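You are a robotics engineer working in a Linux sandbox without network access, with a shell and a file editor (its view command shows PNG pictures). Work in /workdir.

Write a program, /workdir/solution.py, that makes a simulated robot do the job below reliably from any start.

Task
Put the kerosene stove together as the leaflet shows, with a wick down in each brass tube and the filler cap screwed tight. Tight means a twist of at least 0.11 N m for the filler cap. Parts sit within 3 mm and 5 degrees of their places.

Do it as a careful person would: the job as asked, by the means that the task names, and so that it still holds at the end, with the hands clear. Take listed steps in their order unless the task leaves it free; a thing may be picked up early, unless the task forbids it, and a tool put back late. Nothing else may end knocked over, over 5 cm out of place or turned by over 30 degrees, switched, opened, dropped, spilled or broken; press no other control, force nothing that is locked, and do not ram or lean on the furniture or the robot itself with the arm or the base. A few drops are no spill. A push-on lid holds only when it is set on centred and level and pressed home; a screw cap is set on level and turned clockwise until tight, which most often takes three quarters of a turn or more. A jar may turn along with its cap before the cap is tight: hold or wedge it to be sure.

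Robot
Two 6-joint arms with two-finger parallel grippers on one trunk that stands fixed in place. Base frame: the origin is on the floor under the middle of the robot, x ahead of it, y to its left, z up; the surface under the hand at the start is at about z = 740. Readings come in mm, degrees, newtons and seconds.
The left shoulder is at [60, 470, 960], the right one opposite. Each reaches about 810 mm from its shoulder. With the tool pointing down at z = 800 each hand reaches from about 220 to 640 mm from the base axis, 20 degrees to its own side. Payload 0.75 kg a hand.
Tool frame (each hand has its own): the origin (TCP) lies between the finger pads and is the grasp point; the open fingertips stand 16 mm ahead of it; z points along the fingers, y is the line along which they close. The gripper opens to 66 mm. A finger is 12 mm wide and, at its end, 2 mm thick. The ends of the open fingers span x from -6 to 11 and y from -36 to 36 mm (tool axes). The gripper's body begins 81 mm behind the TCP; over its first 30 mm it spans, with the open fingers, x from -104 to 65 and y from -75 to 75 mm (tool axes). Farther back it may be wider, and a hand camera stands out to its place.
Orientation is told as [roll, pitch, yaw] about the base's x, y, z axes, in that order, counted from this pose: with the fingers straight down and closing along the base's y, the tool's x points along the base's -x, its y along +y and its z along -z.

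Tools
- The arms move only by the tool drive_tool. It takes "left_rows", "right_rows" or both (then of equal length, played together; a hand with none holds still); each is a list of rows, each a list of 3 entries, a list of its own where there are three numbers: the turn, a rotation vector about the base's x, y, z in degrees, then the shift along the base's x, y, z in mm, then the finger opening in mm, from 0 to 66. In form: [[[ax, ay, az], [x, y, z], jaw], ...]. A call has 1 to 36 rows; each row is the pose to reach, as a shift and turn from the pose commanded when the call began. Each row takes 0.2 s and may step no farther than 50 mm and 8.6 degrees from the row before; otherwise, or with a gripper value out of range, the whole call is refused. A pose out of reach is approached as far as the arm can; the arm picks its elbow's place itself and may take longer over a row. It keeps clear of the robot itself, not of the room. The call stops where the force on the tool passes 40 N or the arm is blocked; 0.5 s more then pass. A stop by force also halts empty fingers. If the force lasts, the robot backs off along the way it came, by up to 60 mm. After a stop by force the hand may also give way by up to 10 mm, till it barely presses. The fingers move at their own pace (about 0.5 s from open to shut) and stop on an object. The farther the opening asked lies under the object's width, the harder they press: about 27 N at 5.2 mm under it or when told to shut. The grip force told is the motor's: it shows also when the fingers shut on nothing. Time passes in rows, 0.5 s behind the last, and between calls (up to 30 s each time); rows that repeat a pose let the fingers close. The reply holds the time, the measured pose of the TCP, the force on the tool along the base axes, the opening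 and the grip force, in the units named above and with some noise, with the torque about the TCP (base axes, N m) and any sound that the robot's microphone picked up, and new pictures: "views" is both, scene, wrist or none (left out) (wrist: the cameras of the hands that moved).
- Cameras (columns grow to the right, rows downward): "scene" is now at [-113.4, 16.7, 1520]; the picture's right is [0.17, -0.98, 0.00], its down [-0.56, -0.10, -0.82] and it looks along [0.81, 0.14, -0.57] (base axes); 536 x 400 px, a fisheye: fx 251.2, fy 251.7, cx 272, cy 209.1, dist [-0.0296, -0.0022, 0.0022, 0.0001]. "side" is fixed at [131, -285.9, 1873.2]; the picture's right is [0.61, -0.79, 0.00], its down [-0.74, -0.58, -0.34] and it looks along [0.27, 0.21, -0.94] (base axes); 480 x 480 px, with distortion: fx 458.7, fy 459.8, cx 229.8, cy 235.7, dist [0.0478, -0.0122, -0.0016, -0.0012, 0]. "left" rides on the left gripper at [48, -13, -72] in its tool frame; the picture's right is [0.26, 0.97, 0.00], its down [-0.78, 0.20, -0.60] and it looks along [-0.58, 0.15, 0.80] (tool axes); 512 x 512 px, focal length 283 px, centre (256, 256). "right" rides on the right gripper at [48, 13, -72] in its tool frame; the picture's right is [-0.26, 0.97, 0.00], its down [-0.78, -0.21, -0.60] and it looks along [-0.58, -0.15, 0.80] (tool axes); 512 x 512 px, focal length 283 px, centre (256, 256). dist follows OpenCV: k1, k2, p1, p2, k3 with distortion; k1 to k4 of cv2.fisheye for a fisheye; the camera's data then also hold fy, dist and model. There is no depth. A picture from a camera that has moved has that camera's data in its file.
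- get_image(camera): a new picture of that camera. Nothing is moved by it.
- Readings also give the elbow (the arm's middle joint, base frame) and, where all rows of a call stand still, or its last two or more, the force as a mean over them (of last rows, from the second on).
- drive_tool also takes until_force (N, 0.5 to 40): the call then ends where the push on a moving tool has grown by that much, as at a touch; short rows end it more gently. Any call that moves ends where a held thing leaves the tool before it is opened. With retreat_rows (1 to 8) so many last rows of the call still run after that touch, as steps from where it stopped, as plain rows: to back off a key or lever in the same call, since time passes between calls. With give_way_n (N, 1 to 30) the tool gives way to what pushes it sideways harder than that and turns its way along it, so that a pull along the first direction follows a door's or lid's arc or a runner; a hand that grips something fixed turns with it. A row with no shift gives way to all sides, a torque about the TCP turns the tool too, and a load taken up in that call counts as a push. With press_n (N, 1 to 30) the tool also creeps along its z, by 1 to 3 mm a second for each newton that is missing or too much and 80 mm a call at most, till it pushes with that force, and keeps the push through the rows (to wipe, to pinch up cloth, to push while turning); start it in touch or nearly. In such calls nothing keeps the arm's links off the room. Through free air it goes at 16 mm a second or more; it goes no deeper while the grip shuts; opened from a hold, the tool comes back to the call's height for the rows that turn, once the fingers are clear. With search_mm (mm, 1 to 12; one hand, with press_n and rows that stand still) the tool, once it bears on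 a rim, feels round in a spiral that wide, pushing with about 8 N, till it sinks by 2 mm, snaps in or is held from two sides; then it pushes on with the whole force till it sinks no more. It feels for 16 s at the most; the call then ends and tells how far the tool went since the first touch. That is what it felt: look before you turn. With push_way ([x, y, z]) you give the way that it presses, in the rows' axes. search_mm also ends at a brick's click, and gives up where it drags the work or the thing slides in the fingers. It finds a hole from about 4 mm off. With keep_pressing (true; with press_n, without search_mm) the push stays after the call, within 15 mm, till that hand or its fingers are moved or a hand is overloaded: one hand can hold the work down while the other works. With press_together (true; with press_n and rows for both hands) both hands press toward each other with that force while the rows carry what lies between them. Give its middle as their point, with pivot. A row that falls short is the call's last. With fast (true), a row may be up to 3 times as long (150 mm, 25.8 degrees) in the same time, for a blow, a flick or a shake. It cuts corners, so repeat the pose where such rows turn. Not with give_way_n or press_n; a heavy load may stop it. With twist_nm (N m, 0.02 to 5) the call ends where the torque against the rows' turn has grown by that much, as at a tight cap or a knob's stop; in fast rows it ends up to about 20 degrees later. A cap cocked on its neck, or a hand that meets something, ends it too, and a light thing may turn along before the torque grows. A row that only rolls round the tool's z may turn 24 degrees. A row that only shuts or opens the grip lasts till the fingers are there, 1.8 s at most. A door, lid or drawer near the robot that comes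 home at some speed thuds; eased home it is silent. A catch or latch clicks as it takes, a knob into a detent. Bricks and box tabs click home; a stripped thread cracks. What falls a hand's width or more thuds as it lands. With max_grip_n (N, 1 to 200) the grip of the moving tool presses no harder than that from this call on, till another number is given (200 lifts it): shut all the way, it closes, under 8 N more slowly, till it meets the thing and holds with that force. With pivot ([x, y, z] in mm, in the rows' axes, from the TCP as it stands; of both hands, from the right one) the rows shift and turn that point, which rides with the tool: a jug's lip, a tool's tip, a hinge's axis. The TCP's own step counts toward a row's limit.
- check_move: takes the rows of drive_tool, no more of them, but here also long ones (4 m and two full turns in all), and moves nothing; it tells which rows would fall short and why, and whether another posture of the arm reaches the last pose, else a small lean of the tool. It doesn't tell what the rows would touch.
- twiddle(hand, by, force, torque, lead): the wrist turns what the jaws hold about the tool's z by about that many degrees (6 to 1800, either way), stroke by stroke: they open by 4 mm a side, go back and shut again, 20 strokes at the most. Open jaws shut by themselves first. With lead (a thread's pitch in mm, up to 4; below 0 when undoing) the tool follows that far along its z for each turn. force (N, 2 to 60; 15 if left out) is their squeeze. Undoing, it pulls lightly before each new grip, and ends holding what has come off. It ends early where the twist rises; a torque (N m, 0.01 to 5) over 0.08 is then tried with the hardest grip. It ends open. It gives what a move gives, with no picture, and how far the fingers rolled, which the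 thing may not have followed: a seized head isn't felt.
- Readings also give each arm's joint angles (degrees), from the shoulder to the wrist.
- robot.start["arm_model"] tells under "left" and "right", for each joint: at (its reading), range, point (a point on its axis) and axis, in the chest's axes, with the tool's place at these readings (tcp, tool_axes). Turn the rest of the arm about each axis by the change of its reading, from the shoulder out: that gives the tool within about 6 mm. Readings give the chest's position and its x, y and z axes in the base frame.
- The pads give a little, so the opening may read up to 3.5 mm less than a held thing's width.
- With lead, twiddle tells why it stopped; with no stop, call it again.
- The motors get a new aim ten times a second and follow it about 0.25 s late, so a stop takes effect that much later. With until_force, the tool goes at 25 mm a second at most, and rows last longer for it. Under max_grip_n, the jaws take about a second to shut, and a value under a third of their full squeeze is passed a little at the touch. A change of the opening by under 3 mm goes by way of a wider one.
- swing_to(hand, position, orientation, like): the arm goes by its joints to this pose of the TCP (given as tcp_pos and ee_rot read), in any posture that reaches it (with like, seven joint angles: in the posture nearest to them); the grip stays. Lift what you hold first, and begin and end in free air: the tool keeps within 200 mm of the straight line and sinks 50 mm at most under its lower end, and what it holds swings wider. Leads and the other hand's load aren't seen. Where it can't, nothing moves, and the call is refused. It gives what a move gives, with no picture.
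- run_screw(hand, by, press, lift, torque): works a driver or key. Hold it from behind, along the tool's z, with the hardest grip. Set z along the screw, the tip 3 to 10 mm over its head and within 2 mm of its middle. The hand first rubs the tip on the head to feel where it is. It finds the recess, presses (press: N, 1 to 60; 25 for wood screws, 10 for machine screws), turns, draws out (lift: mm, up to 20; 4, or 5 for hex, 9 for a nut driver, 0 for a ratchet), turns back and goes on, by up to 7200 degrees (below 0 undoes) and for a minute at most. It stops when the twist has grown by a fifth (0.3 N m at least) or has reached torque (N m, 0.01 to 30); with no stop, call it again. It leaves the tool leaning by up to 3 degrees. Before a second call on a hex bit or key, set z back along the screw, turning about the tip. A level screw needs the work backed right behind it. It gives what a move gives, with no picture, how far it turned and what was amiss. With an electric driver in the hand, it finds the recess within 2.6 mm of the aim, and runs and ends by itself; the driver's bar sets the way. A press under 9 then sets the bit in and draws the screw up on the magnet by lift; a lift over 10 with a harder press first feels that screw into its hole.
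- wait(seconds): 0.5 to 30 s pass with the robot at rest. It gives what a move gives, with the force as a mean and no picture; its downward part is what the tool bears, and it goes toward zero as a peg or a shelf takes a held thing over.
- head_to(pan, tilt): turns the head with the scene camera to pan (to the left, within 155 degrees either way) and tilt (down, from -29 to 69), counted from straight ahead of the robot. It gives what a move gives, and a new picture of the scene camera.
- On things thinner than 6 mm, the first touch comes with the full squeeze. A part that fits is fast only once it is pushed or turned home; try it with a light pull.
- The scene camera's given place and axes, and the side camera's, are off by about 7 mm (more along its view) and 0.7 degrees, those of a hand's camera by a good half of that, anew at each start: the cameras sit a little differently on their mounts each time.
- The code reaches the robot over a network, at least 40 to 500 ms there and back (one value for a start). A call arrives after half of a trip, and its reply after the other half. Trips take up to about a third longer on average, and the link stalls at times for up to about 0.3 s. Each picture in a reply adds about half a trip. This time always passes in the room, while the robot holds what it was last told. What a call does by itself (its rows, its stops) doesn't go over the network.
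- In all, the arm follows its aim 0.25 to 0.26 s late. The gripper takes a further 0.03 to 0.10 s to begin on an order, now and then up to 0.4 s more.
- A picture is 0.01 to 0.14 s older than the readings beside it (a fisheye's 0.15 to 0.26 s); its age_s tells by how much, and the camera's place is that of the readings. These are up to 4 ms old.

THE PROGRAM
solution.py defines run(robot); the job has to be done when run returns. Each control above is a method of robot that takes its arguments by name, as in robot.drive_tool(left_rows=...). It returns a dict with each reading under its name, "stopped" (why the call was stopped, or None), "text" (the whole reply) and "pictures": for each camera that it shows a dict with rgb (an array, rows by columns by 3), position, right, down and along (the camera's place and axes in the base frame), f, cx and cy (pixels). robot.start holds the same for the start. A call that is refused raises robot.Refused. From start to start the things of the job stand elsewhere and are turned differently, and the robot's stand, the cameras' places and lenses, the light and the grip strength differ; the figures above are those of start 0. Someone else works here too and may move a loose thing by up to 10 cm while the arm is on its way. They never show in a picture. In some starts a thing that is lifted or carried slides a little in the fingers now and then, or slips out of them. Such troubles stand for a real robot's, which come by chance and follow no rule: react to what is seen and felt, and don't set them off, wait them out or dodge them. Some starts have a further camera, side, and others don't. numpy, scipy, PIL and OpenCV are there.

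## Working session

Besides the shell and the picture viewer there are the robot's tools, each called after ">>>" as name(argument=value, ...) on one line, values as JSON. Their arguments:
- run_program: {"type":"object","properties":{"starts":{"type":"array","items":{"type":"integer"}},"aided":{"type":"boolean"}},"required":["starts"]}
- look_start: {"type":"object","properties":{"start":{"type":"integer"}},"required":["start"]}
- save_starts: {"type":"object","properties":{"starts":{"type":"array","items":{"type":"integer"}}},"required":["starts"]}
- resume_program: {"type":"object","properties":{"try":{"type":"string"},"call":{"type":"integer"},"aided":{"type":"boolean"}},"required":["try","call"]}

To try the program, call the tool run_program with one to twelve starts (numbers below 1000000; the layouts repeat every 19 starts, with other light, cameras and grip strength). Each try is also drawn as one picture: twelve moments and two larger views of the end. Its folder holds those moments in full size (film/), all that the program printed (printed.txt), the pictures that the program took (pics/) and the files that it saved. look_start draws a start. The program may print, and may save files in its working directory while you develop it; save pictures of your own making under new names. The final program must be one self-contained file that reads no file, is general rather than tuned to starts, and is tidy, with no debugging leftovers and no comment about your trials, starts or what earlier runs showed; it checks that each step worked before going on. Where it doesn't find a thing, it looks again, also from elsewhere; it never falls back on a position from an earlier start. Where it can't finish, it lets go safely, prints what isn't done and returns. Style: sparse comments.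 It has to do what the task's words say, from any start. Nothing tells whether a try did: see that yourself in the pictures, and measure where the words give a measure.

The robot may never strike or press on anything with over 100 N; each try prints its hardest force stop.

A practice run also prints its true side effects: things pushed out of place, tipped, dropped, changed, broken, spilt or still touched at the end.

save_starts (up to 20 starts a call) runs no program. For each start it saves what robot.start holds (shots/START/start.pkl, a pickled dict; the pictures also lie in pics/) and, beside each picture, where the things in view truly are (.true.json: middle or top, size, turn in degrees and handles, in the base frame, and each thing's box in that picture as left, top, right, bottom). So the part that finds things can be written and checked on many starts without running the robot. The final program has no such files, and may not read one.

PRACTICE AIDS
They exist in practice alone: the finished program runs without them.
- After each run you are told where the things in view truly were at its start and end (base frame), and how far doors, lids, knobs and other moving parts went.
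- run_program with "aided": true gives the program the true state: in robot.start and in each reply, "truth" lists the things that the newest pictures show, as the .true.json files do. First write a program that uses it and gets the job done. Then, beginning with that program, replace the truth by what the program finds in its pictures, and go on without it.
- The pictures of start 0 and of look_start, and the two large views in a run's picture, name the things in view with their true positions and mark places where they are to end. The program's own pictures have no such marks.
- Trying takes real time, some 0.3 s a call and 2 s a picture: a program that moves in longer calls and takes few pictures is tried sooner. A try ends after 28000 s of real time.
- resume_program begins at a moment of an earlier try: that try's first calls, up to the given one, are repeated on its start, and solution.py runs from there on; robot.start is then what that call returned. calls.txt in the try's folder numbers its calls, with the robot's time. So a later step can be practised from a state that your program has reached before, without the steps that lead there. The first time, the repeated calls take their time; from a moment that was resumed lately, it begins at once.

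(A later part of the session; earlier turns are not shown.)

```bash
cd /workdir && sed -n 1,450p solution.py
```

```text
"""Assembles the kerosene stove: filler cap, six wicks, two sleeves, heat shield, pan support.

Units are mm and degrees. Edge models of the parts are fitted to the pictures, and one Kalman
filter turns the fits into the places of the parts and the errors of arms and cameras.
"""
import collections
import contextlib
import copy
import functools
import itertools
import math

import cv2
import numpy as np
from scipy.optimize import linear_sum_assignment
from scipy.spatial.transform import Rotation

inv, norm = np.linalg.inv, np.linalg.norm


# ---------------------------------------------------------------- poses

def turn(axis, angle):
    c, s = math.cos(math.radians(angle)), math.sin(math.radians(angle))
    i, j = (axis + 1) % 3, (axis + 2) % 3
    rot = np.eye(3)
    rot[i, i], rot[i, j], rot[j, i], rot[j, j] = c, -s, s, c
    return rot


def pose(rot=None, place=(0, 0, 0)):
    result = np.eye(4)
    if rot is not None:
        result[:3, :3] = rot
    result[:3, 3] = place
    return result


def shift(x=0.0, y=0.0, z=0.0):
    return pose(None, (x, y, z))


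def spin(angle):
    return pose(turn(2, angle))


def to_pose(vector):
    return pose(cv2.Rodrigues(np.radians(np.array(vector[:3], float)))[0], vector[3:])


def to_vector(frame):
    return np.r_[Rotation.from_matrix(frame[:3, :3]).as_rotvec(degrees=True), frame[:3, 3]]


def apply(frame, points):
    return np.asarray(points) @ frame[:3, :3].T + frame[:3, 3]


def unit(vectors):
    return vectors / (norm(vectors, axis=-1, keepdims=True) + 1e-12)


def polar(radius, angle, z=0.0):
    return np.array([radius * math.cos(math.radians(angle)), radius * math.sin(math.radians(angle)), z])


def bearing(vector):
    return math.degrees(math.atan2(vector[1], vector[0]))


def wrap(angle, period=360.0):
    return (angle + period / 2) % period - period / 2


def first(pair):
    return pair[0]


def lean(frame):
    return math.degrees(math.acos(np.clip(frame[2, 2], -1, 1)))


DOWN = np.diag([-1.0, 1.0, -1.0])


def pointing(place, yaw, tilt):
    """Tool pose with the fingers down, leaning by tilt toward the direction yaw."""
    return pose(turn(2, yaw) @ turn(1, -tilt) @ DOWN, place)


# ---------------------------------------------------------------- arm kinematics

AXES = (2, 1, 1, 0, 1, 0)
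UPPER_ARM, FOREARM, HAND = np.array([59.55, 0, 300]), 300.0, 199.7
LINKS = np.array([(0, 0, 0), (0, 0, 0), UPPER_ARM, (FOREARM, 0, 0), (0, 0, 0), (0, 0, 0)])
FLANGE = np.array([[0, 0, 1], [0, 1, 0], [-1, 0, 0.0]])
LOW, HIGH = np.array([-150, -60, 14, -110, 12, -168]), np.array([150, 66, 160, 110, 121, 168])
REACH = 594.0


def chain(shoulder, q):
    """Tool pose, joint places and joint axes."""
    rot, place, places, axes = np.eye(3), shoulder, [], []
    for axis, link, angle in zip(AXES, LINKS, q - np.array([0, 0, 90, 0, 0, 0])):
        place = place + rot @ link
        rot = rot @ turn(axis, angle)
        places.append(place)
        axes.append(rot[:, axis])
    return pose(rot @ FLANGE, place + HAND * rot[:, 0]), np.array(places), np.array(axes)


def solve(shoulder, tool, farthest=605.3):
    """Joint angles for a tool pose, elbow up; the wrist is drawn in where it is too far."""
    wrist = tool[:3, 3] - HAND * tool[:3, 2] - shoulder
    upper = norm(UPPER_ARM)
    span = np.clip(norm(wrist), 50, farthest)
    rise = math.degrees(math.atan2(wrist[2], math.hypot(wrist[0], wrist[1])))
    at_shoulder = math.degrees(math.acos((span ** 2 + upper ** 2 - FOREARM ** 2) / (2 * span * upper)))
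    at_wrist = math.degrees(math.acos((span ** 2 + FOREARM ** 2 - upper ** 2) / (2 * span * FOREARM)))
    q0 = bearing(wrist)
    q1 = bearing(UPPER_ARM[::2]) - rise - at_shoulder
    q2 = at_wrist - rise - q1 + 90
    rest = (turn(2, q0) @ turn(1, q1 + q2 - 90)).T @ tool[:3, :3] @ FLANGE.T
    return np.array([q0, q1, q2, bearing((-rest[2, 0], rest[1, 0])),
                     math.degrees(math.acos(np.clip(rest[0, 0], -1, 1))), bearing((rest[0, 2], rest[0, 1]))])


def gravity_load(q):
    """Torque of the arm's own weight on each joint, in N m."""
    tool, places, axes = chain(np.zeros(3), q)
    masses = ((places[2] / 2, 0.8, 2), ((places[2] + places[3]) / 2, 0.8, 3),
              (apply(tool, (-10, 0, -125)), 0.9, 6))
    load = np.zeros(6)
    for centre, mass, joints in masses:
        arm = centre - places[:joints]
        load[:joints] += 0.00981 * mass * (arm[:, 0] * axes[:joints, 1] - arm[:, 1] * axes[:joints, 0])
    return load


# ---------------------------------------------------------------- edge models

# How the inside of an edge differs from its outside, as weights on log red, green and blue.
ANY, COOL, DARK, PALE, BRASS = range(5)
CONTRAST = np.array([(0, 0, 0), (-1, 0, 1), (-0.6, -0.2, 0.2), (-0.1, 0.3, 0.7), (-0.7, 1.7, -1)], np.float32)
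UNSIGNED = np.array([(0.3, 0.4, 0.2), (0.6, 0, -0.6), (-0.3, 0.6, -0.3)], np.float32)


def edges(points, tangents, kind, radius=0.0, facing=(0, 0, 0)):
    """Rows of place, tangent, facing, radius and kind. Seen from outside, the inside is on the left."""
    rows = np.zeros((len(points), 11))
    rows[:, :3], rows[:, 3:6], rows[:, 6:9], rows[:, 9], rows[:, 10] = points, tangents, facing, radius, kind
    return rows


def ring(centre, r, z, count, kind=ANY, side=0, bead=0.0, hole=False):
    """A level circle; side 1 keeps the near part and -1 the far part."""
    out = np.array([polar(1, a) for a in (np.arange(count) + 0.5) * 360 / count])
    tangents = np.cross((0, 0, -1 if hole else 1), out)
    return edges(out * r + (centre[0], centre[1], z), tangents, kind, bead, side * out)


def wall(centre, r, low, high, count, kind=ANY):
    """Both outlines of an upright cylinder."""
    points = np.linspace((centre[0], centre[1], low), (centre[0], centre[1], high), count)
    return np.vstack([edges(points, (0, 0, way), kind, r) for way in (1, -1)])


def line(start, end, count, kind=ANY, facing=(0, 0, 0)):
    start, end = np.array(start, float), np.array(end, float)
    steps = (np.arange(count)[:, None] + 0.5) / count
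    return edges(start + steps * (end - start), unit(end - start), kind, 0, facing)


def solid(centre, r, low, high, bore=0.0):
    return centre[0], centre[1], r, low, high, bore


def hidden(points, eye, solids):
    """Which points lie behind one of the upright cylinders."""
    if not len(solids):
        return np.zeros(len(points), bool)
    x, y, r, low, high, bore = np.array(solids, float).T
    ray = eye - points
    dx, dy = points[:, :1] - x, points[:, 1:2] - y
    a = ray[:, :1] ** 2 + ray[:, 1:2] ** 2 + 1e-9
    b = dx * ray[:, :1] + dy * ray[:, 1:2]
    ends = (np.array([low + 0.4, high - 0.4])[:, None] - points[:, 2:]) / (ray[:, 2:] + 1e-9)
    enter, leave = np.maximum(ends.min(0), 0.005), np.minimum(ends.max(0), 1)
    nearest = np.clip(-b / a, enter, leave)
    closest, *farthest = (dx * dx + dy * dy + t * (2 * b + t * a) for t in (nearest, enter, leave))
    inner = np.minimum(bore + 0.4, r - 0.4)
    return ((enter < leave) & (closest < (r - 0.4) ** 2) & (np.maximum(*farthest) > inner ** 2)).any(1)


def move_solids(frame, solids):
    """Upright cylinders around the moved ones."""
    result, sine = [], norm(frame[:2, 2]) * (lean(frame) > 5)
    for x, y, r, low, high, bore in solids:
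        foot, top = apply(frame, [(x, y, low), (x, y, high)])
        result.append(solid((foot + top) / 2, math.hypot(r, sine * (high - low) / 2), min(foot[2], top[2]) - sine * r,
                            max(foot[2], top[2]) + sine * r, 0 if sine else bore))
    return result


class Shape:
    """Edges, the solids that hide edges, and the body that the hands keep clear of."""

    def __init__(self, rows, solids=(), body=None):
        self.rows, self.solids, self.body = np.vstack(rows), list(solids), list(body or solids)
        self.height = self.rows[:, 2].max()

    def rests(self):
        """How a round thing can lie on the table: upright, on its side and on its head."""
        side = shift(z=self.body[0][2]) @ pose(turn(1, 90)) @ shift(z=-self.height / 2)
        return np.eye(4), side, shift(z=self.height) @ pose(turn(1, 180))

    def carrying(self, frame, other):
        rows = other.rows.copy()
        rows[:, :9] = (rows[:, :9].reshape(-1, 3) @ frame[:3, :3].T).reshape(-1, 9)
        rows[:, :3] += frame[:3, 3]
        rows[np.isin(rows[:, 10], (COOL, DARK)), 10] = ANY
        gloom = [solid(MIDDLE, bore - 2, low, 0.6 * high)
                 for _, _, _, low, high, bore in other.solids if min(bore, high) > 20]
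        return Shape([self.rows, rows], self.solids + move_solids(frame, other.solids + gloom))

    def outline(self, eye):
        """The rows with round parts moved out to their outline, and which of them face the eye."""
        rows = self.rows.copy()
        rows[(rows[:, 5] == 0) & (rows[:, 2] > eye[2]), 3:9] *= -1  # level edges seen from below
        points, tangents, radius = rows[:, :3], rows[:, 3:6], rows[:, 9:10]
        sight = eye - points
        across = sight - tangents * (sight * tangents).sum(1, keepdims=True)
        sine = radius / (norm(across, axis=1, keepdims=True) + 1e-9)
        across = unit(across)
        points += radius * (sine * across + np.sqrt(np.maximum(1 - sine ** 2, 0)) * np.cross(tangents, across))
        shown = ((sight * rows[:, 6:9]).sum(1) >= 0) & (sine[:, 0] < 0.9)
        return rows, shown & ~hidden(points, eye, self.solids)


# ---------------------------------------------------------------- pictures

class Picture:
    def __init__(self, data):
        left, _, right = np.linalg.svd(np.array([data["right"], data["down"], data["along"]], float).T)
        self.camera = pose(left @ right, data["position"])
        self.focal = np.array([data["f"], data.get("fy", data["f"])], np.float32)
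        self.centre = np.array([data["cx"], data["cy"]], np.float32) - 0.5
        self.fisheye = np.array(data["dist"], np.float32) if "fish" in str(data.get("model")) else None
        self.log = np.log(np.asarray(data["rgb"], np.float32)[..., :3] + 10)
        self.free = np.pad(np.ones(np.subtract(self.log.shape[:2], 8), np.uint8), 4)
        self.slopes, self.claimed = {}, np.zeros((*self.free.shape, 2), np.float32)

    def project(self, points):
        flat, depth = points[..., :2], points[..., 2:]
        if self.fisheye is None:
            return np.where(depth > 5, flat / np.maximum(depth, 5), 99) * self.focal + self.centre
        off_axis = np.hypot(flat[..., :1], flat[..., 1:]) + 1e-6
        angle = np.arctan2(off_axis, depth)
        bend = 1 + sum(k * angle ** (2 * i + 2) for i, k in enumerate(self.fisheye))
        return flat / off_axis * angle * bend * self.focal + self.centre

    def trace(self, frame, rows):
        """Pixels of edge points, and the unit normals toward their inside."""
        pixels = self.project(apply(frame, rows[:, :3]))
        along = unit(self.project(apply(frame, rows[:, :3] + 0.1 * rows[:, 3:6])) - pixels)
        return pixels, np.c_[along[:, 1], -along[:, 0]]

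    @staticmethod
    def sample(image, pixels):
        pixels = np.clip(pixels, -9, 9999).astype(np.float32)
        return cv2.remap(image, pixels, None, cv2.INTER_LINEAR)

    def open_at(self, pixels):
        return self.sample(self.free, pixels[None])[0] > 0

    def strength(self, pixels, normals, kinds, blur, signed):
        """How well the picture shows each edge, for several sets of pixels at once."""
        if blur not in self.slopes:
            smooth = cv2.GaussianBlur(self.log, (0, 0), blur)
            self.slopes[blur] = [cv2.Sobel(smooth, -1, x, 1 - x, scale=math.hypot(blur, 1) / 8) for x in (1, 0)]
        dx, dy = (self.sample(slope, pixels) for slope in self.slopes[blur])
        nx, ny = normals.T.astype(np.float32)[..., None]
        across, along = dx * nx + dy * ny, dx * ny - dy * nx
        plain, stray = (np.sqrt(cv2.transform(cv2.transform(g, UNSIGNED) ** 2, np.ones((1, 3))))
                        .reshape(pixels.shape[:2]) for g in (across, along))
        if signed:
            coloured = np.einsum("mnc,nc->mn", across, CONTRAST[kinds])
            plain = np.where(kinds == ANY, plain, np.maximum(coloured, 0.15 * plain))
        return plain - 0.5 * stray


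def saturate(strength):
    strength = np.maximum(strength, 0) ** 2
    return strength / (strength + 0.05 ** 2)


class Fit:
    """One guess at the pose of a shape in a camera's frame, drawn onto the picture's edges."""

    def __init__(self, picture, shape, frame, spread, signed, screens=()):
        self.picture, self.shape, self.signed, self.screens = picture, shape, signed, screens
        self.prior, self.frame, self.spread = frame, frame, spread
        self.score, self.count, self.support = 0.0, 0, 0.0
        self.information, self.pull = np.zeros((6, 6)), np.zeros(6)

    def visible(self):
        rows, shown = self.shape.outline(inv(self.frame)[:3, 3])
        points = apply(self.frame, rows[:, :3])
        shown &= self.picture.open_at(self.picture.project(points))
        for back, solids in self.screens:
            shown &= ~hidden(apply(back, points), back[:3, 3], solids)
        return rows[shown]

    def flow(self, rows):
        """Pixel motion of each point for each of the six small moves of the shape."""
        here = self.picture.project(apply(self.frame, rows[:, :3]))
        return np.stack([self.picture.project(apply(self.frame @ to_pose(move), rows[:, :3])) - here
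                         for move in 0.01 * np.eye(6)], -1) / 0.01

    def freedom(self, rows):
        """The moves of one sigma that shift the edges independently, and by how many pixels they do."""
        values, vectors = np.linalg.eigh(self.spread)
        root = vectors * np.sqrt(np.maximum(values, 0))
        motion = np.einsum("nij,ni->nj", self.flow(rows), self.picture.trace(self.frame, rows)[1]) @ root
        _, sizes, ways = np.linalg.svd(motion / math.sqrt(len(rows) / 2), full_matrices=False)
        return ways @ root.T, sizes

    def scan(self, step, reach=2.7, keep=4, budget=6000, points=160):
        """Scores a grid of poses within the spread; returns (score, pose) of the best peaks."""
        rows = self.visible()
        if len(rows) < 8:
            return []
        rows = rows[np.linspace(0, len(rows) - 1, min(len(rows), points)).astype(int)]
        normals = self.picture.trace(self.frame, rows)[1]
        ways, sizes = self.freedom(rows)
        while np.prod(2 * np.round(reach * sizes / step) + 1) > budget:
            step *= 1.1
        ticks = [np.arange(-n, n + 1) * step / (s + 1e-9) for s, n in zip(sizes, np.round(reach * sizes / step))]
        grid = np.stack(np.meshgrid(*ticks), -1).reshape(-1, 6)
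        moves = grid @ ways
        rots = (self.frame[:3, :3] @ Rotation.from_rotvec(moves[:, :3], degrees=True).as_matrix()).astype(np.float32)
        places = apply(self.frame, moves[:, 3:]).astype(np.float32)
        points = rows[:, :3].astype(np.float32) @ rots.transpose(0, 2, 1) + places[:, None]
        pixels = self.picture.project(points)
        found = self.picture.strength(pixels, normals, rows[:, 10].astype(int), max(1, round(step / 2)), self.signed)
        free = self.picture.sample(self.picture.free, pixels)
        scores = (saturate(found) * free).sum(1) / np.maximum(free.sum(1), 0.7 * len(rows))
        peaks = []
        while len(peaks) < keep and scores.max() > 0:
            best = scores.argmax()
            peaks.append((scores[best], self.frame @ to_pose(moves[best])))
            scores[norm((grid - grid[best]) * sizes, axis=1) < 2.5 * step] = 0
        return peaks

    def refine(self, ranges=(5, 3, 3, 2, 2)):
        """Draws the edges in, allowing for a common offset, as contrast makes things look fatter or thinner."""
        stiffness = np.pad(inv(self.spread + 1e-6 * np.eye(6)), (0, 1)) + np.diag([0] * 6 + [2.0])
        for span in ranges:
            rows = self.visible()
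            if len(rows) < 8:
                self.score, self.count, self.support = 0.0, 0, 0.0
                return self
            pixels, normals = self.picture.trace(self.frame, rows)
            offsets = np.arange(-span, span + 0.1, 0.5)
            spots = pixels + offsets[:, None, None] * normals
            found = self.picture.strength(spots, normals, rows[:, 10].astype(int), 0.7 if span < 5 else 1, self.signed)
            worth = saturate(found) * (1 - (self.picture.sample(self.picture.claimed, spots) * normals).sum(2) ** 2)
            worth[1:-1] *= (found[1:-1] >= found[:-2]) & (found[1:-1] > found[2:])
            best, each = (worth * np.exp(-(offsets[:, None] / span) ** 2))[1:-1].argmax(0) + 1, np.arange(len(rows))
            before, top, after = (found[best + i, each] for i in (-1, 0, 1))
            miss = offsets[best] + 0.25 * np.clip((before - after) / (before - 2 * top + after - 1e-9), -1, 1)
            trust = worth[best, each]
            slope = np.c_[np.einsum("nij,ni->nj", self.flow(rows), normals), np.ones(len(rows))]
            away, move = np.r_[to_vector(inv(self.prior) @ self.frame), 0], np.zeros(7)
            for _ in range(3):
                weight = trust / (1 + ((miss - slope @ move) / (0.35 * span)) ** 2) ** 2
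                information, pull = slope.T @ (slope * weight[:, None]), slope.T @ (weight * miss)
                move = np.linalg.solve(information + stiffness, pull - stiffness @ away)
            share = information[:6, 6] / (information + stiffness)[6, 6]
            self.information = information[:6, :6] - np.outer(share, information[6, :6])
            self.pull = pull[:6] - share * pull[6] - self.information @ move[:6]
            self.frame = self.frame @ to_pose(move[:6])
            self.support = float((trust * np.exp(-((miss - slope @ move) / 1.2) ** 2)).sum())
            self.count, self.score = len(rows), self.support / len(rows)
        return self

    def claim(self):
        """Marks these edges in the picture, so that nothing else is fitted to them."""
        rows = self.visible()
        ends = [self.picture.project(apply(self.frame, rows[:, :3] + way * rows[:, 3:6])) for way in (-4.5, 4.5)]
        for start, end, normal in zip(*np.round(ends).astype(int), self.picture.trace(self.frame, rows)[1]):
            cv2.line(self.picture.claimed, start.tolist(), end.tolist(), normal.tolist(), 2)

    def turned(self, angle):
        other = copy.copy(self)
        other.prior = other.frame = self.frame @ spin(angle)
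        other.spread = play(0.3, 0.3, 3, 1, 1, 1)
        return other

    def merit(self):
        """Edges that are found speak for a fit, and those that are missing against it."""
        return self.support - 0.35 * self.count

    def surprise(self):
        away = to_vector(inv(self.prior) @ self.frame)
        return float(away @ np.linalg.solve(self.spread + 1e-6 * np.eye(6), away))


def best_fit(guess, reach=2.7):
    rows = guess.visible()
    blur = guess.freedom(rows)[1][2] if len(rows) >= 8 else 0
    wide = [span for span in (20, 16, 12, 8) if span < 8 * blur]
    fits = []
    for i, (_, peak) in enumerate(guess.scan(2.5, reach, 4 + len(wide))):
        for ranges in [wide] + [[]] * (len(wide) > 0 and i < 3):
            fits.append(copy.copy(guess))
            fits[-1].frame = peak
            fits[-1].refine(ranges + [5, 3])
    return max(fits, key=lambda fit: fit.score - 0.004 * fit.surprise(), default=guess).refine((3, 2, 2))


# ---------------------------------------------------------------- the stove's parts

MIDDLE = (0, 0)
NECK = polar(91.2, 0)
POST_ANGLES = (60, 180, 300)
POSTS = [polar(91.2, a) for a in POST_ANGLES]
TUBES = [polar(33.7, 30 + 60 * i) for i in range(6)]
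HOLES = [np.array([x, y, 0.0]) for x in (-36, 0, 36) for y in (-20, 20)]


def tank_shape():
    rows = [ring(MIDDLE, 113, 50.4, 60, COOL, -1), ring(MIDDLE, 113, 50.4, 40, ANY, 1), ring(MIDDLE, 106.9, 56.3, 50),
            ring(MIDDLE, 112.2, 0, 70, COOL, 1), ring(MIDDLE, 66.4, 93.1, 50, ANY, -1),
            ring(MIDDLE, 66.4, 90, 50, ANY, 1), ring(MIDDLE, 56.3, 101.9, 40), ring(MIDDLE, 59.7, 99.9, 30, ANY, 1),
            ring(MIDDLE, 41.5, 101.9, 30), ring(MIDDLE, 44.8, 99.9, 24, ANY, 1), ring(MIDDLE, 19.9, 103, 24),
            ring(NECK, 7.7, 72.2, 14, BRASS, hole=True), ring(NECK, 10.9, 71.1, 20, BRASS, -1),
            wall(NECK, 10.9, 59, 69, 4, BRASS), ring(NECK, 10.9, 56.3, 16, BRASS, 1)]
    deck = [solid(MIDDLE, 106.9, 0, 56.3), solid(NECK, 10.9, 56, 71.1)]
    solids = [solid(MIDDLE, 110, 0, 50.4), solid(MIDDLE, 66.4, 90, 93.1), solid(MIDDLE, 56.3, 93, 101.9, 56.3),
              solid(MIDDLE, 41.5, 93, 101.9, 41.5), solid(MIDDLE, 19.9, 93, 103)]
    for tube in TUBES:
        rows += [ring(tube, 7.45, 103.8, 10), ring(tube, 5.2, 102.8, 8)]
        solids.append(solid(tube, 7.45, 56, 103.8, 5.2))
    for post in POSTS:
        rows += [wall(post, 7.24, 62, 186, 14, DARK), wall(post, 3.8, 193, 199, 3, DARK), ring(post, 7.24, 190, 8)]
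        solids += [solid(post, 7.24, 56, 190), solid(post, 3.8, 190, 201)]
    return Shape(rows, deck + solids, solids)
```

```bash
cd /workdir && sed -n 450,950p solution.py
```

```text
def cap_shape():
    return Shape([ring(MIDDLE, 13.1, 14.5, 44, BRASS, -1, 1.5), wall(MIDDLE, 14.6, 2, 13, 5, BRASS),
                  ring(MIDDLE, 14.6, 0.2, 44, BRASS, 1), ring(MIDDLE, 11, 0.3, 24, DARK)], [solid(MIDDLE, 14.4, 0, 15)])


def wick_shape():
    return Shape([wall(MIDDLE, 4.8, 3, 53, 14, PALE), ring(MIDDLE, 2.85, 54, 10, PALE, -1, 2),
                  ring(MIDDLE, 2.85, 2, 10, PALE, 1, 2)], [solid(MIDDLE, 4.7, 1.5, 54.5)])


def block_shape():
    rows, corners = [ring(hole, 6, 26, 10, DARK) for hole in HOLES], [(54, -37), (54, 37), (-54, 37), (-54, -37)]
    for start, end in zip(corners, corners[1:] + corners[:1]):
        out = (end[1] - start[1], start[0] - end[0], 0)
        rows += [line((*start, 26), (*end, 26), 9), line((*start, 0), (*end, 0), 5, ANY, out)]
    return Shape(rows, [solid(hole, 16, 0, 26.3) for hole in HOLES], [solid((x, 0), 46, 0, 26) for x in (-27, 27)])


def narrow_shape():
    return Shape([ring(MIDDLE, 27.7, 72.9, 48, COOL, -1), ring(MIDDLE, 27.7, 71.8, 40, ANY, 1),
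                  wall(MIDDLE, 23.7, 4, 68, 14, COOL), ring(MIDDLE, 23.8, 0.4, 40, COOL, 1)],
                 [solid(MIDDLE, 23.7, 0, 71.2), solid(MIDDLE, 27.7, 71.2, 72.9)])


def wide_shape():
    return Shape([ring(MIDDLE, 48.15, 76, 72, ANY, -1), ring(MIDDLE, 46.2, 76, 72, ANY, 1),
                  wall(MIDDLE, 47.6, 6, 70, 16, COOL), ring(MIDDLE, 48.3, 0.7, 72, COOL, 1),
                  ring(MIDDLE, 46.2, 0.7, 48, COOL, -1, hole=True)], [solid(MIDDLE, 46.5, 0, 75, 46.5)])


def shield_shape():
    return Shape([ring(MIDDLE, 62.7, 92, 72, ANY, -1), ring(MIDDLE, 61, 92, 72, ANY, 1),
                  ring(MIDDLE, 61, 88.2, 48, COOL, -1), ring(MIDDLE, 62.7, 88.2, 48, COOL, 1, hole=True),
                  wall(MIDDLE, 62, 6, 86, 16, COOL), ring(MIDDLE, 62.3, 4.4, 72, COOL, 1),
                  ring(MIDDLE, 61, 4.4, 48, COOL, -1, hole=True)], [solid(MIDDLE, 61.2, 0, 91, 61.2)])


def support_shape():
    rows = [ring(MIDDLE, 78.6, 4.7, 60, DARK, -1), ring(MIDDLE, 78.6, 0, 60, DARK, 1),
            ring(MIDDLE, 67.5, 4.7, 60, DARK, 1, hole=True), ring(MIDDLE, 67.5, 0, 60, DARK, -1, hole=True)]
    eyes = [solid(post, 11.3, 0, 8) for post in POSTS]
    for post in POSTS:
        rows += [ring(post, 11.3, 8.1, 18, DARK, -1), ring(post, 11.3, 0, 18, DARK, 1), ring(post, 4.55, 8.1, 8)]
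    for angle in range(30, 360, 60):
        a, b, c, d = apply(spin(angle), [(42, -1.7, 22), (76.8, -1.7, 22), (76.8, 1.7, 22), (42, 1.7, 22)])
        rows += [line(a, b, 5, DARK, polar(1, angle + 90)), line(c, d, 5, DARK, polar(1, angle - 90))]
    return Shape(rows, eyes + [solid(MIDDLE, 78.6, 0, 4.7, 67.5)], eyes + [solid(MIDDLE, 79, 0, 22)])
# ---------------------------------------------------------------- the hand

PAD = np.array([3.5, 0, 7.0])


def camera_mount(side):
    right = unit(np.array([-0.2556 * side, 0.9668, 0]))
    along = np.array([-0.5773, -0.1526 * side, 0.8021])
    along = unit(along - right * (along @ right))
    return pose(np.c_[right, np.cross(along, right), along], (48.4, 12.7 * side, -72.45))


def finger_shape(opening):
    rows = []
    for way in (1, -1):
        for start, end, count in (((16.4, 16.1, -19), (9.95, 3.3, 12), 18), ((8.5, 0, 13.7), (1.3, -0.2, 13.4), 8),
                                  ((-0.2, -0.1, 12), (-17, 4.55, -35), 18)):
            ends = [(x, way * (opening / 2 + y), z) for x, y, z in (start, end)]
            rows.append(line(*ends[::way], count, DARK))
    return Shape(rows)


# Cross sections of a finger: z, lowest and highest x, thickness.
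FINGER = np.array([(15, 0, 10, 2.5), (-28, -15, 18.5, 20), (-50, -23, 25, 42), (-80, -23, 25, 42)])
# Rail, wrist, housing and camera: their spans in x, y and z.
HAND_BOXES = [((-28, 28), (-76, 76), (-110, -78)), ((-38, 38), (-38, 38), (-250, -110)),
              ((-112, -30), (-30, 30), (-145, -100)), ((28, 72), (-30, 30), (-115, -65))]


def finger_corners(section, opening, way):
    z, low, high, thick = section
    return [(x, way * (opening / 2 + y), z) for x in (low, high) for y in (0, thick)]


def cover_hand(picture, tool_in_camera, opening, boxes=()):
    pieces = [finger_corners(FINGER[k], opening, way) + finger_corners(FINGER[k + 1], opening, way)
              for way in (1, -1) for k in range(3)]
    for corners in pieces + [list(itertools.product(*box)) for box in boxes]:
        points = apply(tool_in_camera, corners)
        points[:, 2] = np.maximum(points[:, 2], 6)
        hull = cv2.convexHull(np.round(picture.project(points)).astype(np.int32))
        cv2.fillConvexPoly(picture.free, hull, 0)
        cv2.polylines(picture.free, [hull], True, 0, 7)


def hand_balls(side, opening):
    """Balls (x, y, z, r) that cover fingers, rail, housing, wrist and camera."""
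    balls = []
    for way, z in itertools.product((1, -1), (15, 8, 0, -10, -20, -30, -42, -55, -68)):
        section = [np.interp(-z, -FINGER[:, 0], column) for column in FINGER.T]
        section[3] = min(section[3], 28)
        balls += [(*corner, 0.5) for corner in finger_corners(section, opening, way)]
        balls.append(((section[1] + section[2]) / 2, way * (opening / 2 + section[3]), z, 0.5))
    balls += [(x, y, z, 8) for x in (-20, 0, 20) for y in np.linspace(-68, 68, 11) for z in (-86, -102)]
    balls += [(x, y, z, 10) for x in range(-102, -20, 18) for y in (-17, 17) for z in (-110, -135)]
    balls += [(0, 0, z, 38) for z in (-125, -155, -185, -210)]
    balls += [(56, 15 * side, -82, 15), (40, 10 * side, -100, 16)]
    return np.array(balls, float)


def gap(balls, solids):
    """Least distance between balls and upright cylinders."""
    x, y, r, low, high, bore = np.asarray(solids, float).T
    out = np.hypot(balls[:, :1] - x, balls[:, 1:2] - y)
    out = np.maximum(out - r, np.where(bore > 0, bore - out, -r))
    up = np.maximum(low - balls[:, 2:3], balls[:, 2:3] - high)
    distance = np.hypot(np.maximum(out, 0), np.maximum(up, 0)) + np.minimum(np.maximum(out, up), 0)
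    return float((distance - balls[:, 3:]).min())


# ---------------------------------------------------------------- what is known

TABLE = 740.0


def play(*sigmas):
    return np.diag(np.square(sigmas, dtype=float))


class Filter:
    """Kalman filter whose users each claim a slice of the state."""

    def __init__(self):
        self.x, self.cov = np.zeros(0), np.zeros((0, 0))

    def claim(self, sigmas):
        part = slice(len(self.x), len(self.x) + len(sigmas))
        self.x, self.cov = np.pad(self.x, (0, len(sigmas))), np.pad(self.cov, (0, len(sigmas)))
        self.fade(part, 0, sigmas)
        return part

    def fade(self, part, kept, sigmas):
        self.x[part] *= kept
        self.cov[part] *= kept
        self.cov[:, part] *= kept
        self.cov[part, part] += play(*sigmas) * (1 - kept ** 2)

    def linearize(self, predict, parts, x):
        frame = predict(x)
        back, slope = inv(frame), np.zeros((6, len(x)))
        for i in itertools.chain(*(range(part.start, part.stop) for part in parts)):
            nudged = x.copy()
            nudged[i] += 1e-3
            step = back @ predict(nudged)
            slope[:, i] = np.r_[np.degrees([step[2, 1], step[0, 2], step[1, 0]]), step[:3, 3]] / 1e-3
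        return frame, slope

    def expect(self, predict, parts):
        frame, slope = self.linearize(predict, parts, self.x)
        return frame, slope @ self.cov @ slope.T

    def update(self, predict, parts, fit):
        soften = inv(np.eye(6) + fit.information @ np.diag([0.1, 0.1, 0.1, 0.15, 0.15, 0.15]) ** 2)
        information, pull, x = soften @ fit.information, soften @ fit.pull, self.x
        for _ in range(3):
            frame, slope = self.linearize(predict, parts, x)
            gain = self.cov @ slope.T @ inv(np.eye(6) + information @ slope @ self.cov @ slope.T)
            x = self.x + gain @ (pull - information @ (to_vector(inv(fit.frame) @ frame) + slope @ (self.x - x)))
        cov = self.cov - gain @ information @ slope @ self.cov
        self.x, self.cov = x, (cov + cov.T) / 2


# ---------------------------------------------------------------- an arm

class Arm:
    """Moves in true poses: it allows for the calibration error, the sag and the joints' friction."""
    WANDER = (0.25, 0.25, 0.25, 0.8, 0.8, 0.8)

    def __init__(self, robot, name, belief):
        self.robot, self.name, self.belief = robot, name, belief
        self.side = 1 if name == "right" else -1
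        signs = np.array([self.side, 1, 1, self.side, 1, self.side])
        angles = np.delete(robot.start[name + "_joint angles"], 2) * signs
        self.shoulder = np.round((robot.start[name + "_tcp_pos"] - chain(np.zeros(3), angles)[0][:3, 3]) / 5) * 5
        self.errors = belief.claim([2] * 6 + [0, 0.15, 0.2, 1, 1, 0] + [0.3, 0.3, 0.3, 2, 2, 2])
        self.mount = belief.claim([0.35, 0.35, 0.35, 2.5, 2.5, 4.2])
        self.wander = belief.claim(self.WANDER)
        self.parts = [self.errors, self.mount, self.wander]
        self.q, self.jaw, self.held = angles, 66.0, None
        self.band = np.r_[np.zeros(6), 0.3, 0.85, 0.5, 0.15, 0.2, 0.2]
        self.band_cov = play(*[0.5] * 6, 0.1, 0.15, 0.1, 0.05, 0.05, 0.05, *[0] * 6)
        self.read(robot.start)
        self.guess_aim()

    def guess_aim(self):
        """Rows count from the pose last commanded, which is known only roughly at the start and after a stop."""
        self.aim = self.command(self.q, 0)
        self.band_cov[12:], self.band_cov[:, 12:] = 0, 0
        self.band_cov[12:, 12:] = play(1.2, 1.2, 1.2, 3, 3, 6)

    def read(self, reply):
        rot = Rotation.from_euler("xyz", reply[self.name + "_ee_rot"], degrees=True).as_matrix() @ DOWN
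        self.read_pose(pose(rot, reply[self.name + "_tcp_pos"]))
        self.opening = reply[self.name + "_opening"]

    def read_pose(self, tool):
        q = solve(self.shoulder, tool)
        self.belief.fade(self.wander, math.exp(-norm((q - self.q) * (1, 1, 1, 0.5, 0.5, 0.5)) / 50), self.WANDER)
        self.q = q

    def tool(self, q=None, x=None):
        q, x = self.q if q is None else q, self.belief.x if x is None else x
        offsets, bending, base = x[self.errors].reshape(3, 6)
        reach = chain(np.zeros(3), q + offsets + bending * (gravity_load(q) - (0, 6.5, 3.8, 0, 0, 0)))[0]
        return shift(*self.shoulder) @ to_pose(base) @ reach @ to_pose(x[self.wander])

    def camera(self, x=None):
        """The camera in the tool's frame."""
        return camera_mount(self.side) @ to_pose((self.belief.x if x is None else x)[self.mount])

    def joints(self, tool, rounds=3):
        """The readings at which the hand truly stands at this pose, or as near as the joints allow."""
        q = solve(self.shoulder, tool)
        for _ in range(rounds):
            q = solve(self.shoulder, chain(self.shoulder, q)[0] @ inv(self.tool(q)) @ tool, REACH + 7)
        return np.clip(q, LOW - 3, HIGH + 3)

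    def command(self, q, way):
        sag = gravity_load(q) * (0, 0.13, 0.16, 0.3, 0.3, 0)
        return chain(self.shoulder, q - sag + self.band[:6] + way * self.band[6:])[0]

    def send(self, aims, **options):
        """Plays tool poses as rows; returns why they were cut short, if they were."""
        for start in range(0, len(aims), 36):
            batch = aims[start:start + 36]
            rows = [[Rotation.from_matrix(aim[:3, :3] @ self.aim[:3, :3].T).as_rotvec(degrees=True).tolist(),
                     (aim[:3, 3] - self.aim[:3, 3]).tolist(), float(self.jaw)] for aim in batch]
            reply = self.robot.drive_tool(**{self.name + "_rows": rows}, **options)
            self.read(reply)
            self.aim = batch[-1]
            if reply["stopped"] or "out of reach" in reply["text"]:
                self.guess_aim()
                return reply["stopped"] or "out of reach"
        return None

    def follow(self, path, pace=30.0, touching=False, **options):
        """Runs through joint poses, pushing each joint past its friction and relaxing it at the end."""
        steps, last = [], self.q
        for q in path:
            move = to_vector(inv(chain(self.shoulder, last)[0]) @ chain(self.shoulder, q)[0])
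            size = max(norm(move[3:]), 6 * norm(move[:3]), 6 * np.abs(q - last).max())
            steps += list(np.linspace(last, q, int(size / pace) + 2)[1:])
            last = q
        before = steps[-2] if len(steps) > 1 else self.q
        steps[-1:] = [before + 0.6 * (last - before), before + 0.9 * (last - before), last]
        aims, way, previous, start = [], np.zeros(6), self.q, self.q
        for q in steps:
            moving = np.abs(q - previous) > 0.025
            way, previous = np.where(moving, np.sign(q - previous), way), np.where(moving, q, previous)
            aims.append(self.command(q, way))
        aims += [aims[-1], self.command(last, 0.75 * way)]
        stopped = self.send(self.limit(aims), **options)
        if not stopped and not touching:
            self.learn(way, last - self.q, norm(last - start))
        return stopped

    def limit(self, aims):
        """Splits steps that are too long for one row."""
        result, last = [], self.aim
        for aim in aims:
            move = to_vector(inv(last) @ aim)
            pieces = int(max(norm(move[:3]) / 8, norm(move[3:]) / 46)) + 1
            result += [last @ to_pose(move * i / pieces) for i in range(1, pieces)] + [aim]
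            last = aim
        return result

    def learn(self, way, short, travel):
        """Updates each joint's dead band, and the pose last commanded, from what a move fell short by."""
        drift = np.hypot((0.015, 0.002), (0.004 * travel, 0.0002 * travel))
        self.band_cov[:12, :12] += play(*np.repeat(drift, 6))
        tool, places, axes = chain(self.shoulder, self.q)
        to_joints = inv(np.c_[axes, np.radians(np.cross(axes, tool[:3, 3] - places))].T)
        noise = to_joints @ play(0.25, 0.25, 0.25, 0.6, 0.6, 0.6) @ to_joints.T
        moved = way != 0
        sense = np.c_[np.eye(6), np.diag(way), to_joints][moved]
        gain = self.band_cov @ sense.T @ inv(sense @ self.band_cov @ sense.T + noise[moved][:, moved])
        change = gain @ short[moved] / max(1, np.abs(short[:3]).max() / 2)
        self.band_cov -= gain @ sense @ self.band_cov
        self.band += change[:12]
        self.band[6:] = np.clip(self.band[6:], 0.05, 1.4)
        self.aim = pose(to_pose(-change[12:])[:3, :3] @ self.aim[:3, :3], self.aim[:3, 3] - change[15:])

    def straight(self, goal, start=None):
        start = self.tool() if start is None else start
        rotation = Rotation.from_matrix(goal[:3, :3] @ start[:3, :3].T).as_rotvec()
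        move = goal[:3, 3] - start[:3, 3]
        pieces = int(max(norm(move) / 20, np.degrees(norm(rotation)) / 6)) + 1
        return [self.joints(pose(Rotation.from_rotvec(rotation * t).as_matrix() @ start[:3, :3],
                                 start[:3, 3] + move * t)) for t in np.arange(1, pieces + 1) / pieces]

    def settle(self, goal, within=0.6, tries=5):
        """Corrects until the readings put the hand at the goal; height and turn matter less."""
        for _ in range(tries):
            tool = self.tool()
            miss, turned = goal[:3, 3] - tool[:3, 3], norm(to_vector(inv(goal) @ tool)[:3])
            if norm(miss[:2]) < within and abs(miss[2]) < 2.5 * within and turned < 0.5 + within:
                return True
            self.follow(self.straight(goal), 10)
        return False

    def set_jaw(self, opening):
        self.jaw = opening
        self.send([self.aim] * 3)

    def columns(self, q):
        """Upright cylinders that cover forearm, hand and load, and all the air above them."""
        tool, places = self.tool(q), chain(self.shoulder, q)[1]
        hand = apply(tool, [(0, 0, -15), (0, 42, -90), (0, -42, -90), (35, 0, -90), (-75, 0, -120), (0, 0, -140)])
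        solids = [solid(place, 42, place[2] - 42, 0) for place in (*hand, *np.linspace(places[2], places[4], 6))]
        if self.held:
            solids += move_solids(tool @ self.held.local(), self.held.shape.body)
        return [solid((x, y), r, low, 2000) for x, y, r, low, _, _ in solids]

    def strain(self, tool):
        """Zero for an easy pose, over one for a pose out of reach."""
        q = self.joints(tool, 1)
        span = norm(chain(np.zeros(3), q)[1][-1])
        return max(0, 1 + (span - REACH) / 40, 1 - min((q - LOW).min(), (HIGH - q).min()) / 15)


# ---------------------------------------------------------------- things and how they are seen

class Thing:
    """A rigid thing whose pose is kept relative to its carrier: the table, a hand, the block or the tank."""

    def __init__(self, name, shape, belief, period=0):
        self.name, self.shape, self.belief, self.period = name, shape, belief, period
        self.state = belief.claim([0] * 6)
        self.carrier, self.offset, self.known, self.heading = None, np.eye(4), False, None
        self.handled, self.socket = False, None

    @property
    def parts(self):
        return [self.state] + (self.carrier.parts if self.carrier else [])

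    @property
    def place(self):
        return self.pose()[:3, 3]

    def local(self, x=None):
        return self.offset @ to_pose((self.belief.x if x is None else x)[self.state])

    @property
    def lying(self):
        return lean(self.pose()) > 40

    def middle(self, frame):
        return apply(frame, (0, 0, self.shape.height / 2))

    def pose(self, x=None):
        if self.carrier is None:
            return self.local(x)
        return (self.carrier.tool(x=x) if isinstance(self.carrier, Arm) else self.carrier.pose(x)) @ self.local(x)

    def put(self, carrier, offset, sigmas=(0,) * 6):
        self.carrier, self.offset, self.known = carrier, offset, True
        self.belief.fade(self.state, 0, sigmas)

    def stand(self, frame, doubt, turned=5):
        self.put(None, shift(frame[0, 3], frame[1, 3], TABLE) @ spin(bearing(frame[:3, 0])),
                 (0.02, 0.02, turned if self.period else 0.02, doubt, doubt, 0.1))

    def doubt(self, spread):
        self.offset = self.local()
        self.belief.x[self.state] = 0
        self.belief.cov[self.state, self.state] += spread

    def leeway(self, tilt, turned, across, up):
        """A spread of the thing's pose that is given in the table's axes."""
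        rot = np.kron(np.eye(2), self.pose()[:3, :3])
        return rot.T @ play(tilt, tilt, turned if self.period or self.lying else 0, across, across, up) @ rot

    def nudge(self, distance):
        """Allows for the thing having been pushed along the table by about that much."""
        self.doubt(self.leeway(0, distance / 2, distance, 0))

    def sliding(self, angle):
        """The play of a held thing that swivels by about that much between the pads, and slides a little."""
        moves = shift(*PAD) @ pose(turn(1, 1)) @ shift(*-PAD), shift(x=0.5), shift(z=0.5)
        moves = np.array([to_vector(inv(self.local()) @ move @ self.local()) for move in moves])
        return angle ** 2 * (moves.T @ moves + play(1, 1, self.period > 0, 0.5, 0.5, 0.5) / 30)


class View:
    """A picture together with the uncertain pose of the camera that took it."""

    def __init__(self, data, arm=None, error=None):
        self.picture, self.arm, self.error = Picture(data), arm, error
        if arm:
            arm.read_pose(self.picture.camera @ inv(camera_mount(arm.side)))
            self.q = arm.q
            cover_hand(self.picture, inv(arm.camera()), arm.opening)

    def camera(self, x):
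        if self.arm:
            return self.arm.tool(self.q, x) @ self.arm.camera(x)
        return self.picture.camera @ to_pose(x[self.error])

    def model(self, thing):
        """The thing's pose in the camera's frame as a function of the state, and the states that matter."""
        if self.arm and thing.carrier is self.arm:
            return lambda x: inv(self.arm.camera(x)) @ thing.local(x), [self.arm.mount, thing.state]
        own = self.arm.parts if self.arm else [self.error]
        return lambda x: inv(self.camera(x)) @ thing.pose(x), own + thing.parts


class World:
    def __init__(self, robot):
        self.robot, self.belief = robot, Filter()
        self.arms = [Arm(robot, name, self.belief) for name in ("right", "left")]
        self.head_error = self.belief.claim([0.5, 0.5, 0.5, 4, 4, 7])
        self.tank = Thing("tank", tank_shape(), self.belief, 120)
        self.block = Thing("wick block", block_shape(), self.belief, 180)
        self.cap = Thing("filler cap", cap_shape(), self.belief)
        self.narrow = Thing("narrow sleeve", narrow_shape(), self.belief)
        self.wide = Thing("wide sleeve", wide_shape(), self.belief)
        self.shield = Thing("heat shield", shield_shape(), self.belief)
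        self.support = Thing("pan support", support_shape(), self.belief, 120)
        self.wicks = [Thing("wick", wick_shape(), self.belief) for _ in HOLES]
        for wick, hole in zip(self.wicks, HOLES):
            wick.put(self.block, shift(hole[0], hole[1], 6), (0.3, 0.3, 0, 0.2, 0.2, 0.1))
        self.things = [self.tank, self.shield, self.block, self.support, self.wide, self.narrow, self.cap] + self.wicks

    def present(self):
        return [thing for thing in self.things if thing.known and getattr(thing.carrier, "known", True)]

    def guess(self, view, thing):
        """Where a thing, with all that it carries, is expected in a picture."""
        back, shape, screens = view.camera(self.belief.x), thing.shape, []
        for other in self.present():
            if other is not thing and other.carrier is not thing:
                screens.append((inv(other.pose()) @ back, other.shape.solids))
        for other in self.things:
            if other.known and other.carrier is thing:
                shape = shape.carrying(other.local(), other.shape)
        frame, spread = self.belief.expect(*view.model(thing))
        signed = thing.carrier is None or thing in self.wicks and thing.carrier not in self.arms
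        return Fit(view.picture, shape, frame, spread, signed, screens)

    def match(self, view, thing, least=0.4):
        """Looks for a thing near where it is expected and learns from it; None if it is out of sight."""
        guess = self.guess(view, thing)
        return self.accept(view, thing, best_fit(guess), least) if len(guess.visible()) >= 12 else None

    def accept(self, view, thing, fit, least):
        if fit.score < least or fit.surprise() > 30:
            return False
        self.belief.update(*view.model(thing), fit)
        thing.heading = bearing(thing.pose()[:3, 0])
        return True

    def weigh(self, thing, trials):
        """Tries several (offset, spread, views, handicap) and keeps the one that explains its pictures best."""
        belief, outcomes = self.belief, []
        before = belief.x, belief.cov
        for offset, spread, views, handicap in trials:
            belief.x, belief.cov = copy.deepcopy(before)
            thing.offset = offset
            thing.doubt(spread)
            for view in views:
                self.match(view, thing, 0.3)
            fits = [self.guess(view, thing).refine((2, 2)) for view in views]
            outcomes.append((sum(map(Fit.merit, fits)) - handicap, fits, offset, belief.x, belief.cov))
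        _, fits, thing.offset, belief.x, belief.cov = max(outcomes, key=first)
        return fits

    def other(self, arm):
        return self.arms[arm is self.arms[0]]

    def view(self, arm):
        view, other = View(self.robot.get_image(camera=arm.name)["pictures"][arm.name], arm), self.other(arm)
        frame = inv(view.camera(self.belief.x)) @ other.tool()
        if frame[2, 3] > 100:
            cover_hand(view.picture, frame, other.opening, HAND_BOXES)
        return view

    def calibrate_mount(self, views):
        """Finds how the camera sits on the hand from the open fingers, which stay sharp in a mean picture."""
        arm, picture = views[0].arm, copy.copy(views[0].picture)
        picture.log, picture.slopes = np.mean([view.picture.log for view in views], 0), {}
        picture.free = np.pad(np.ones(np.subtract(picture.free.shape, 8), np.uint8), 4)
        model = (lambda x: inv(arm.camera(x)), [arm.mount])
        fit = best_fit(Fit(picture, finger_shape(arm.opening), *self.belief.expect(*model), True), reach=3.6)
        if fit.score > 0.45:
            self.belief.update(*model, fit)
        return fit.score > 0.45


# ---------------------------------------------------------------- moving among the things

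CLUTTER = 130  # no way across the table goes lower than this, as not all that stands there is known
```

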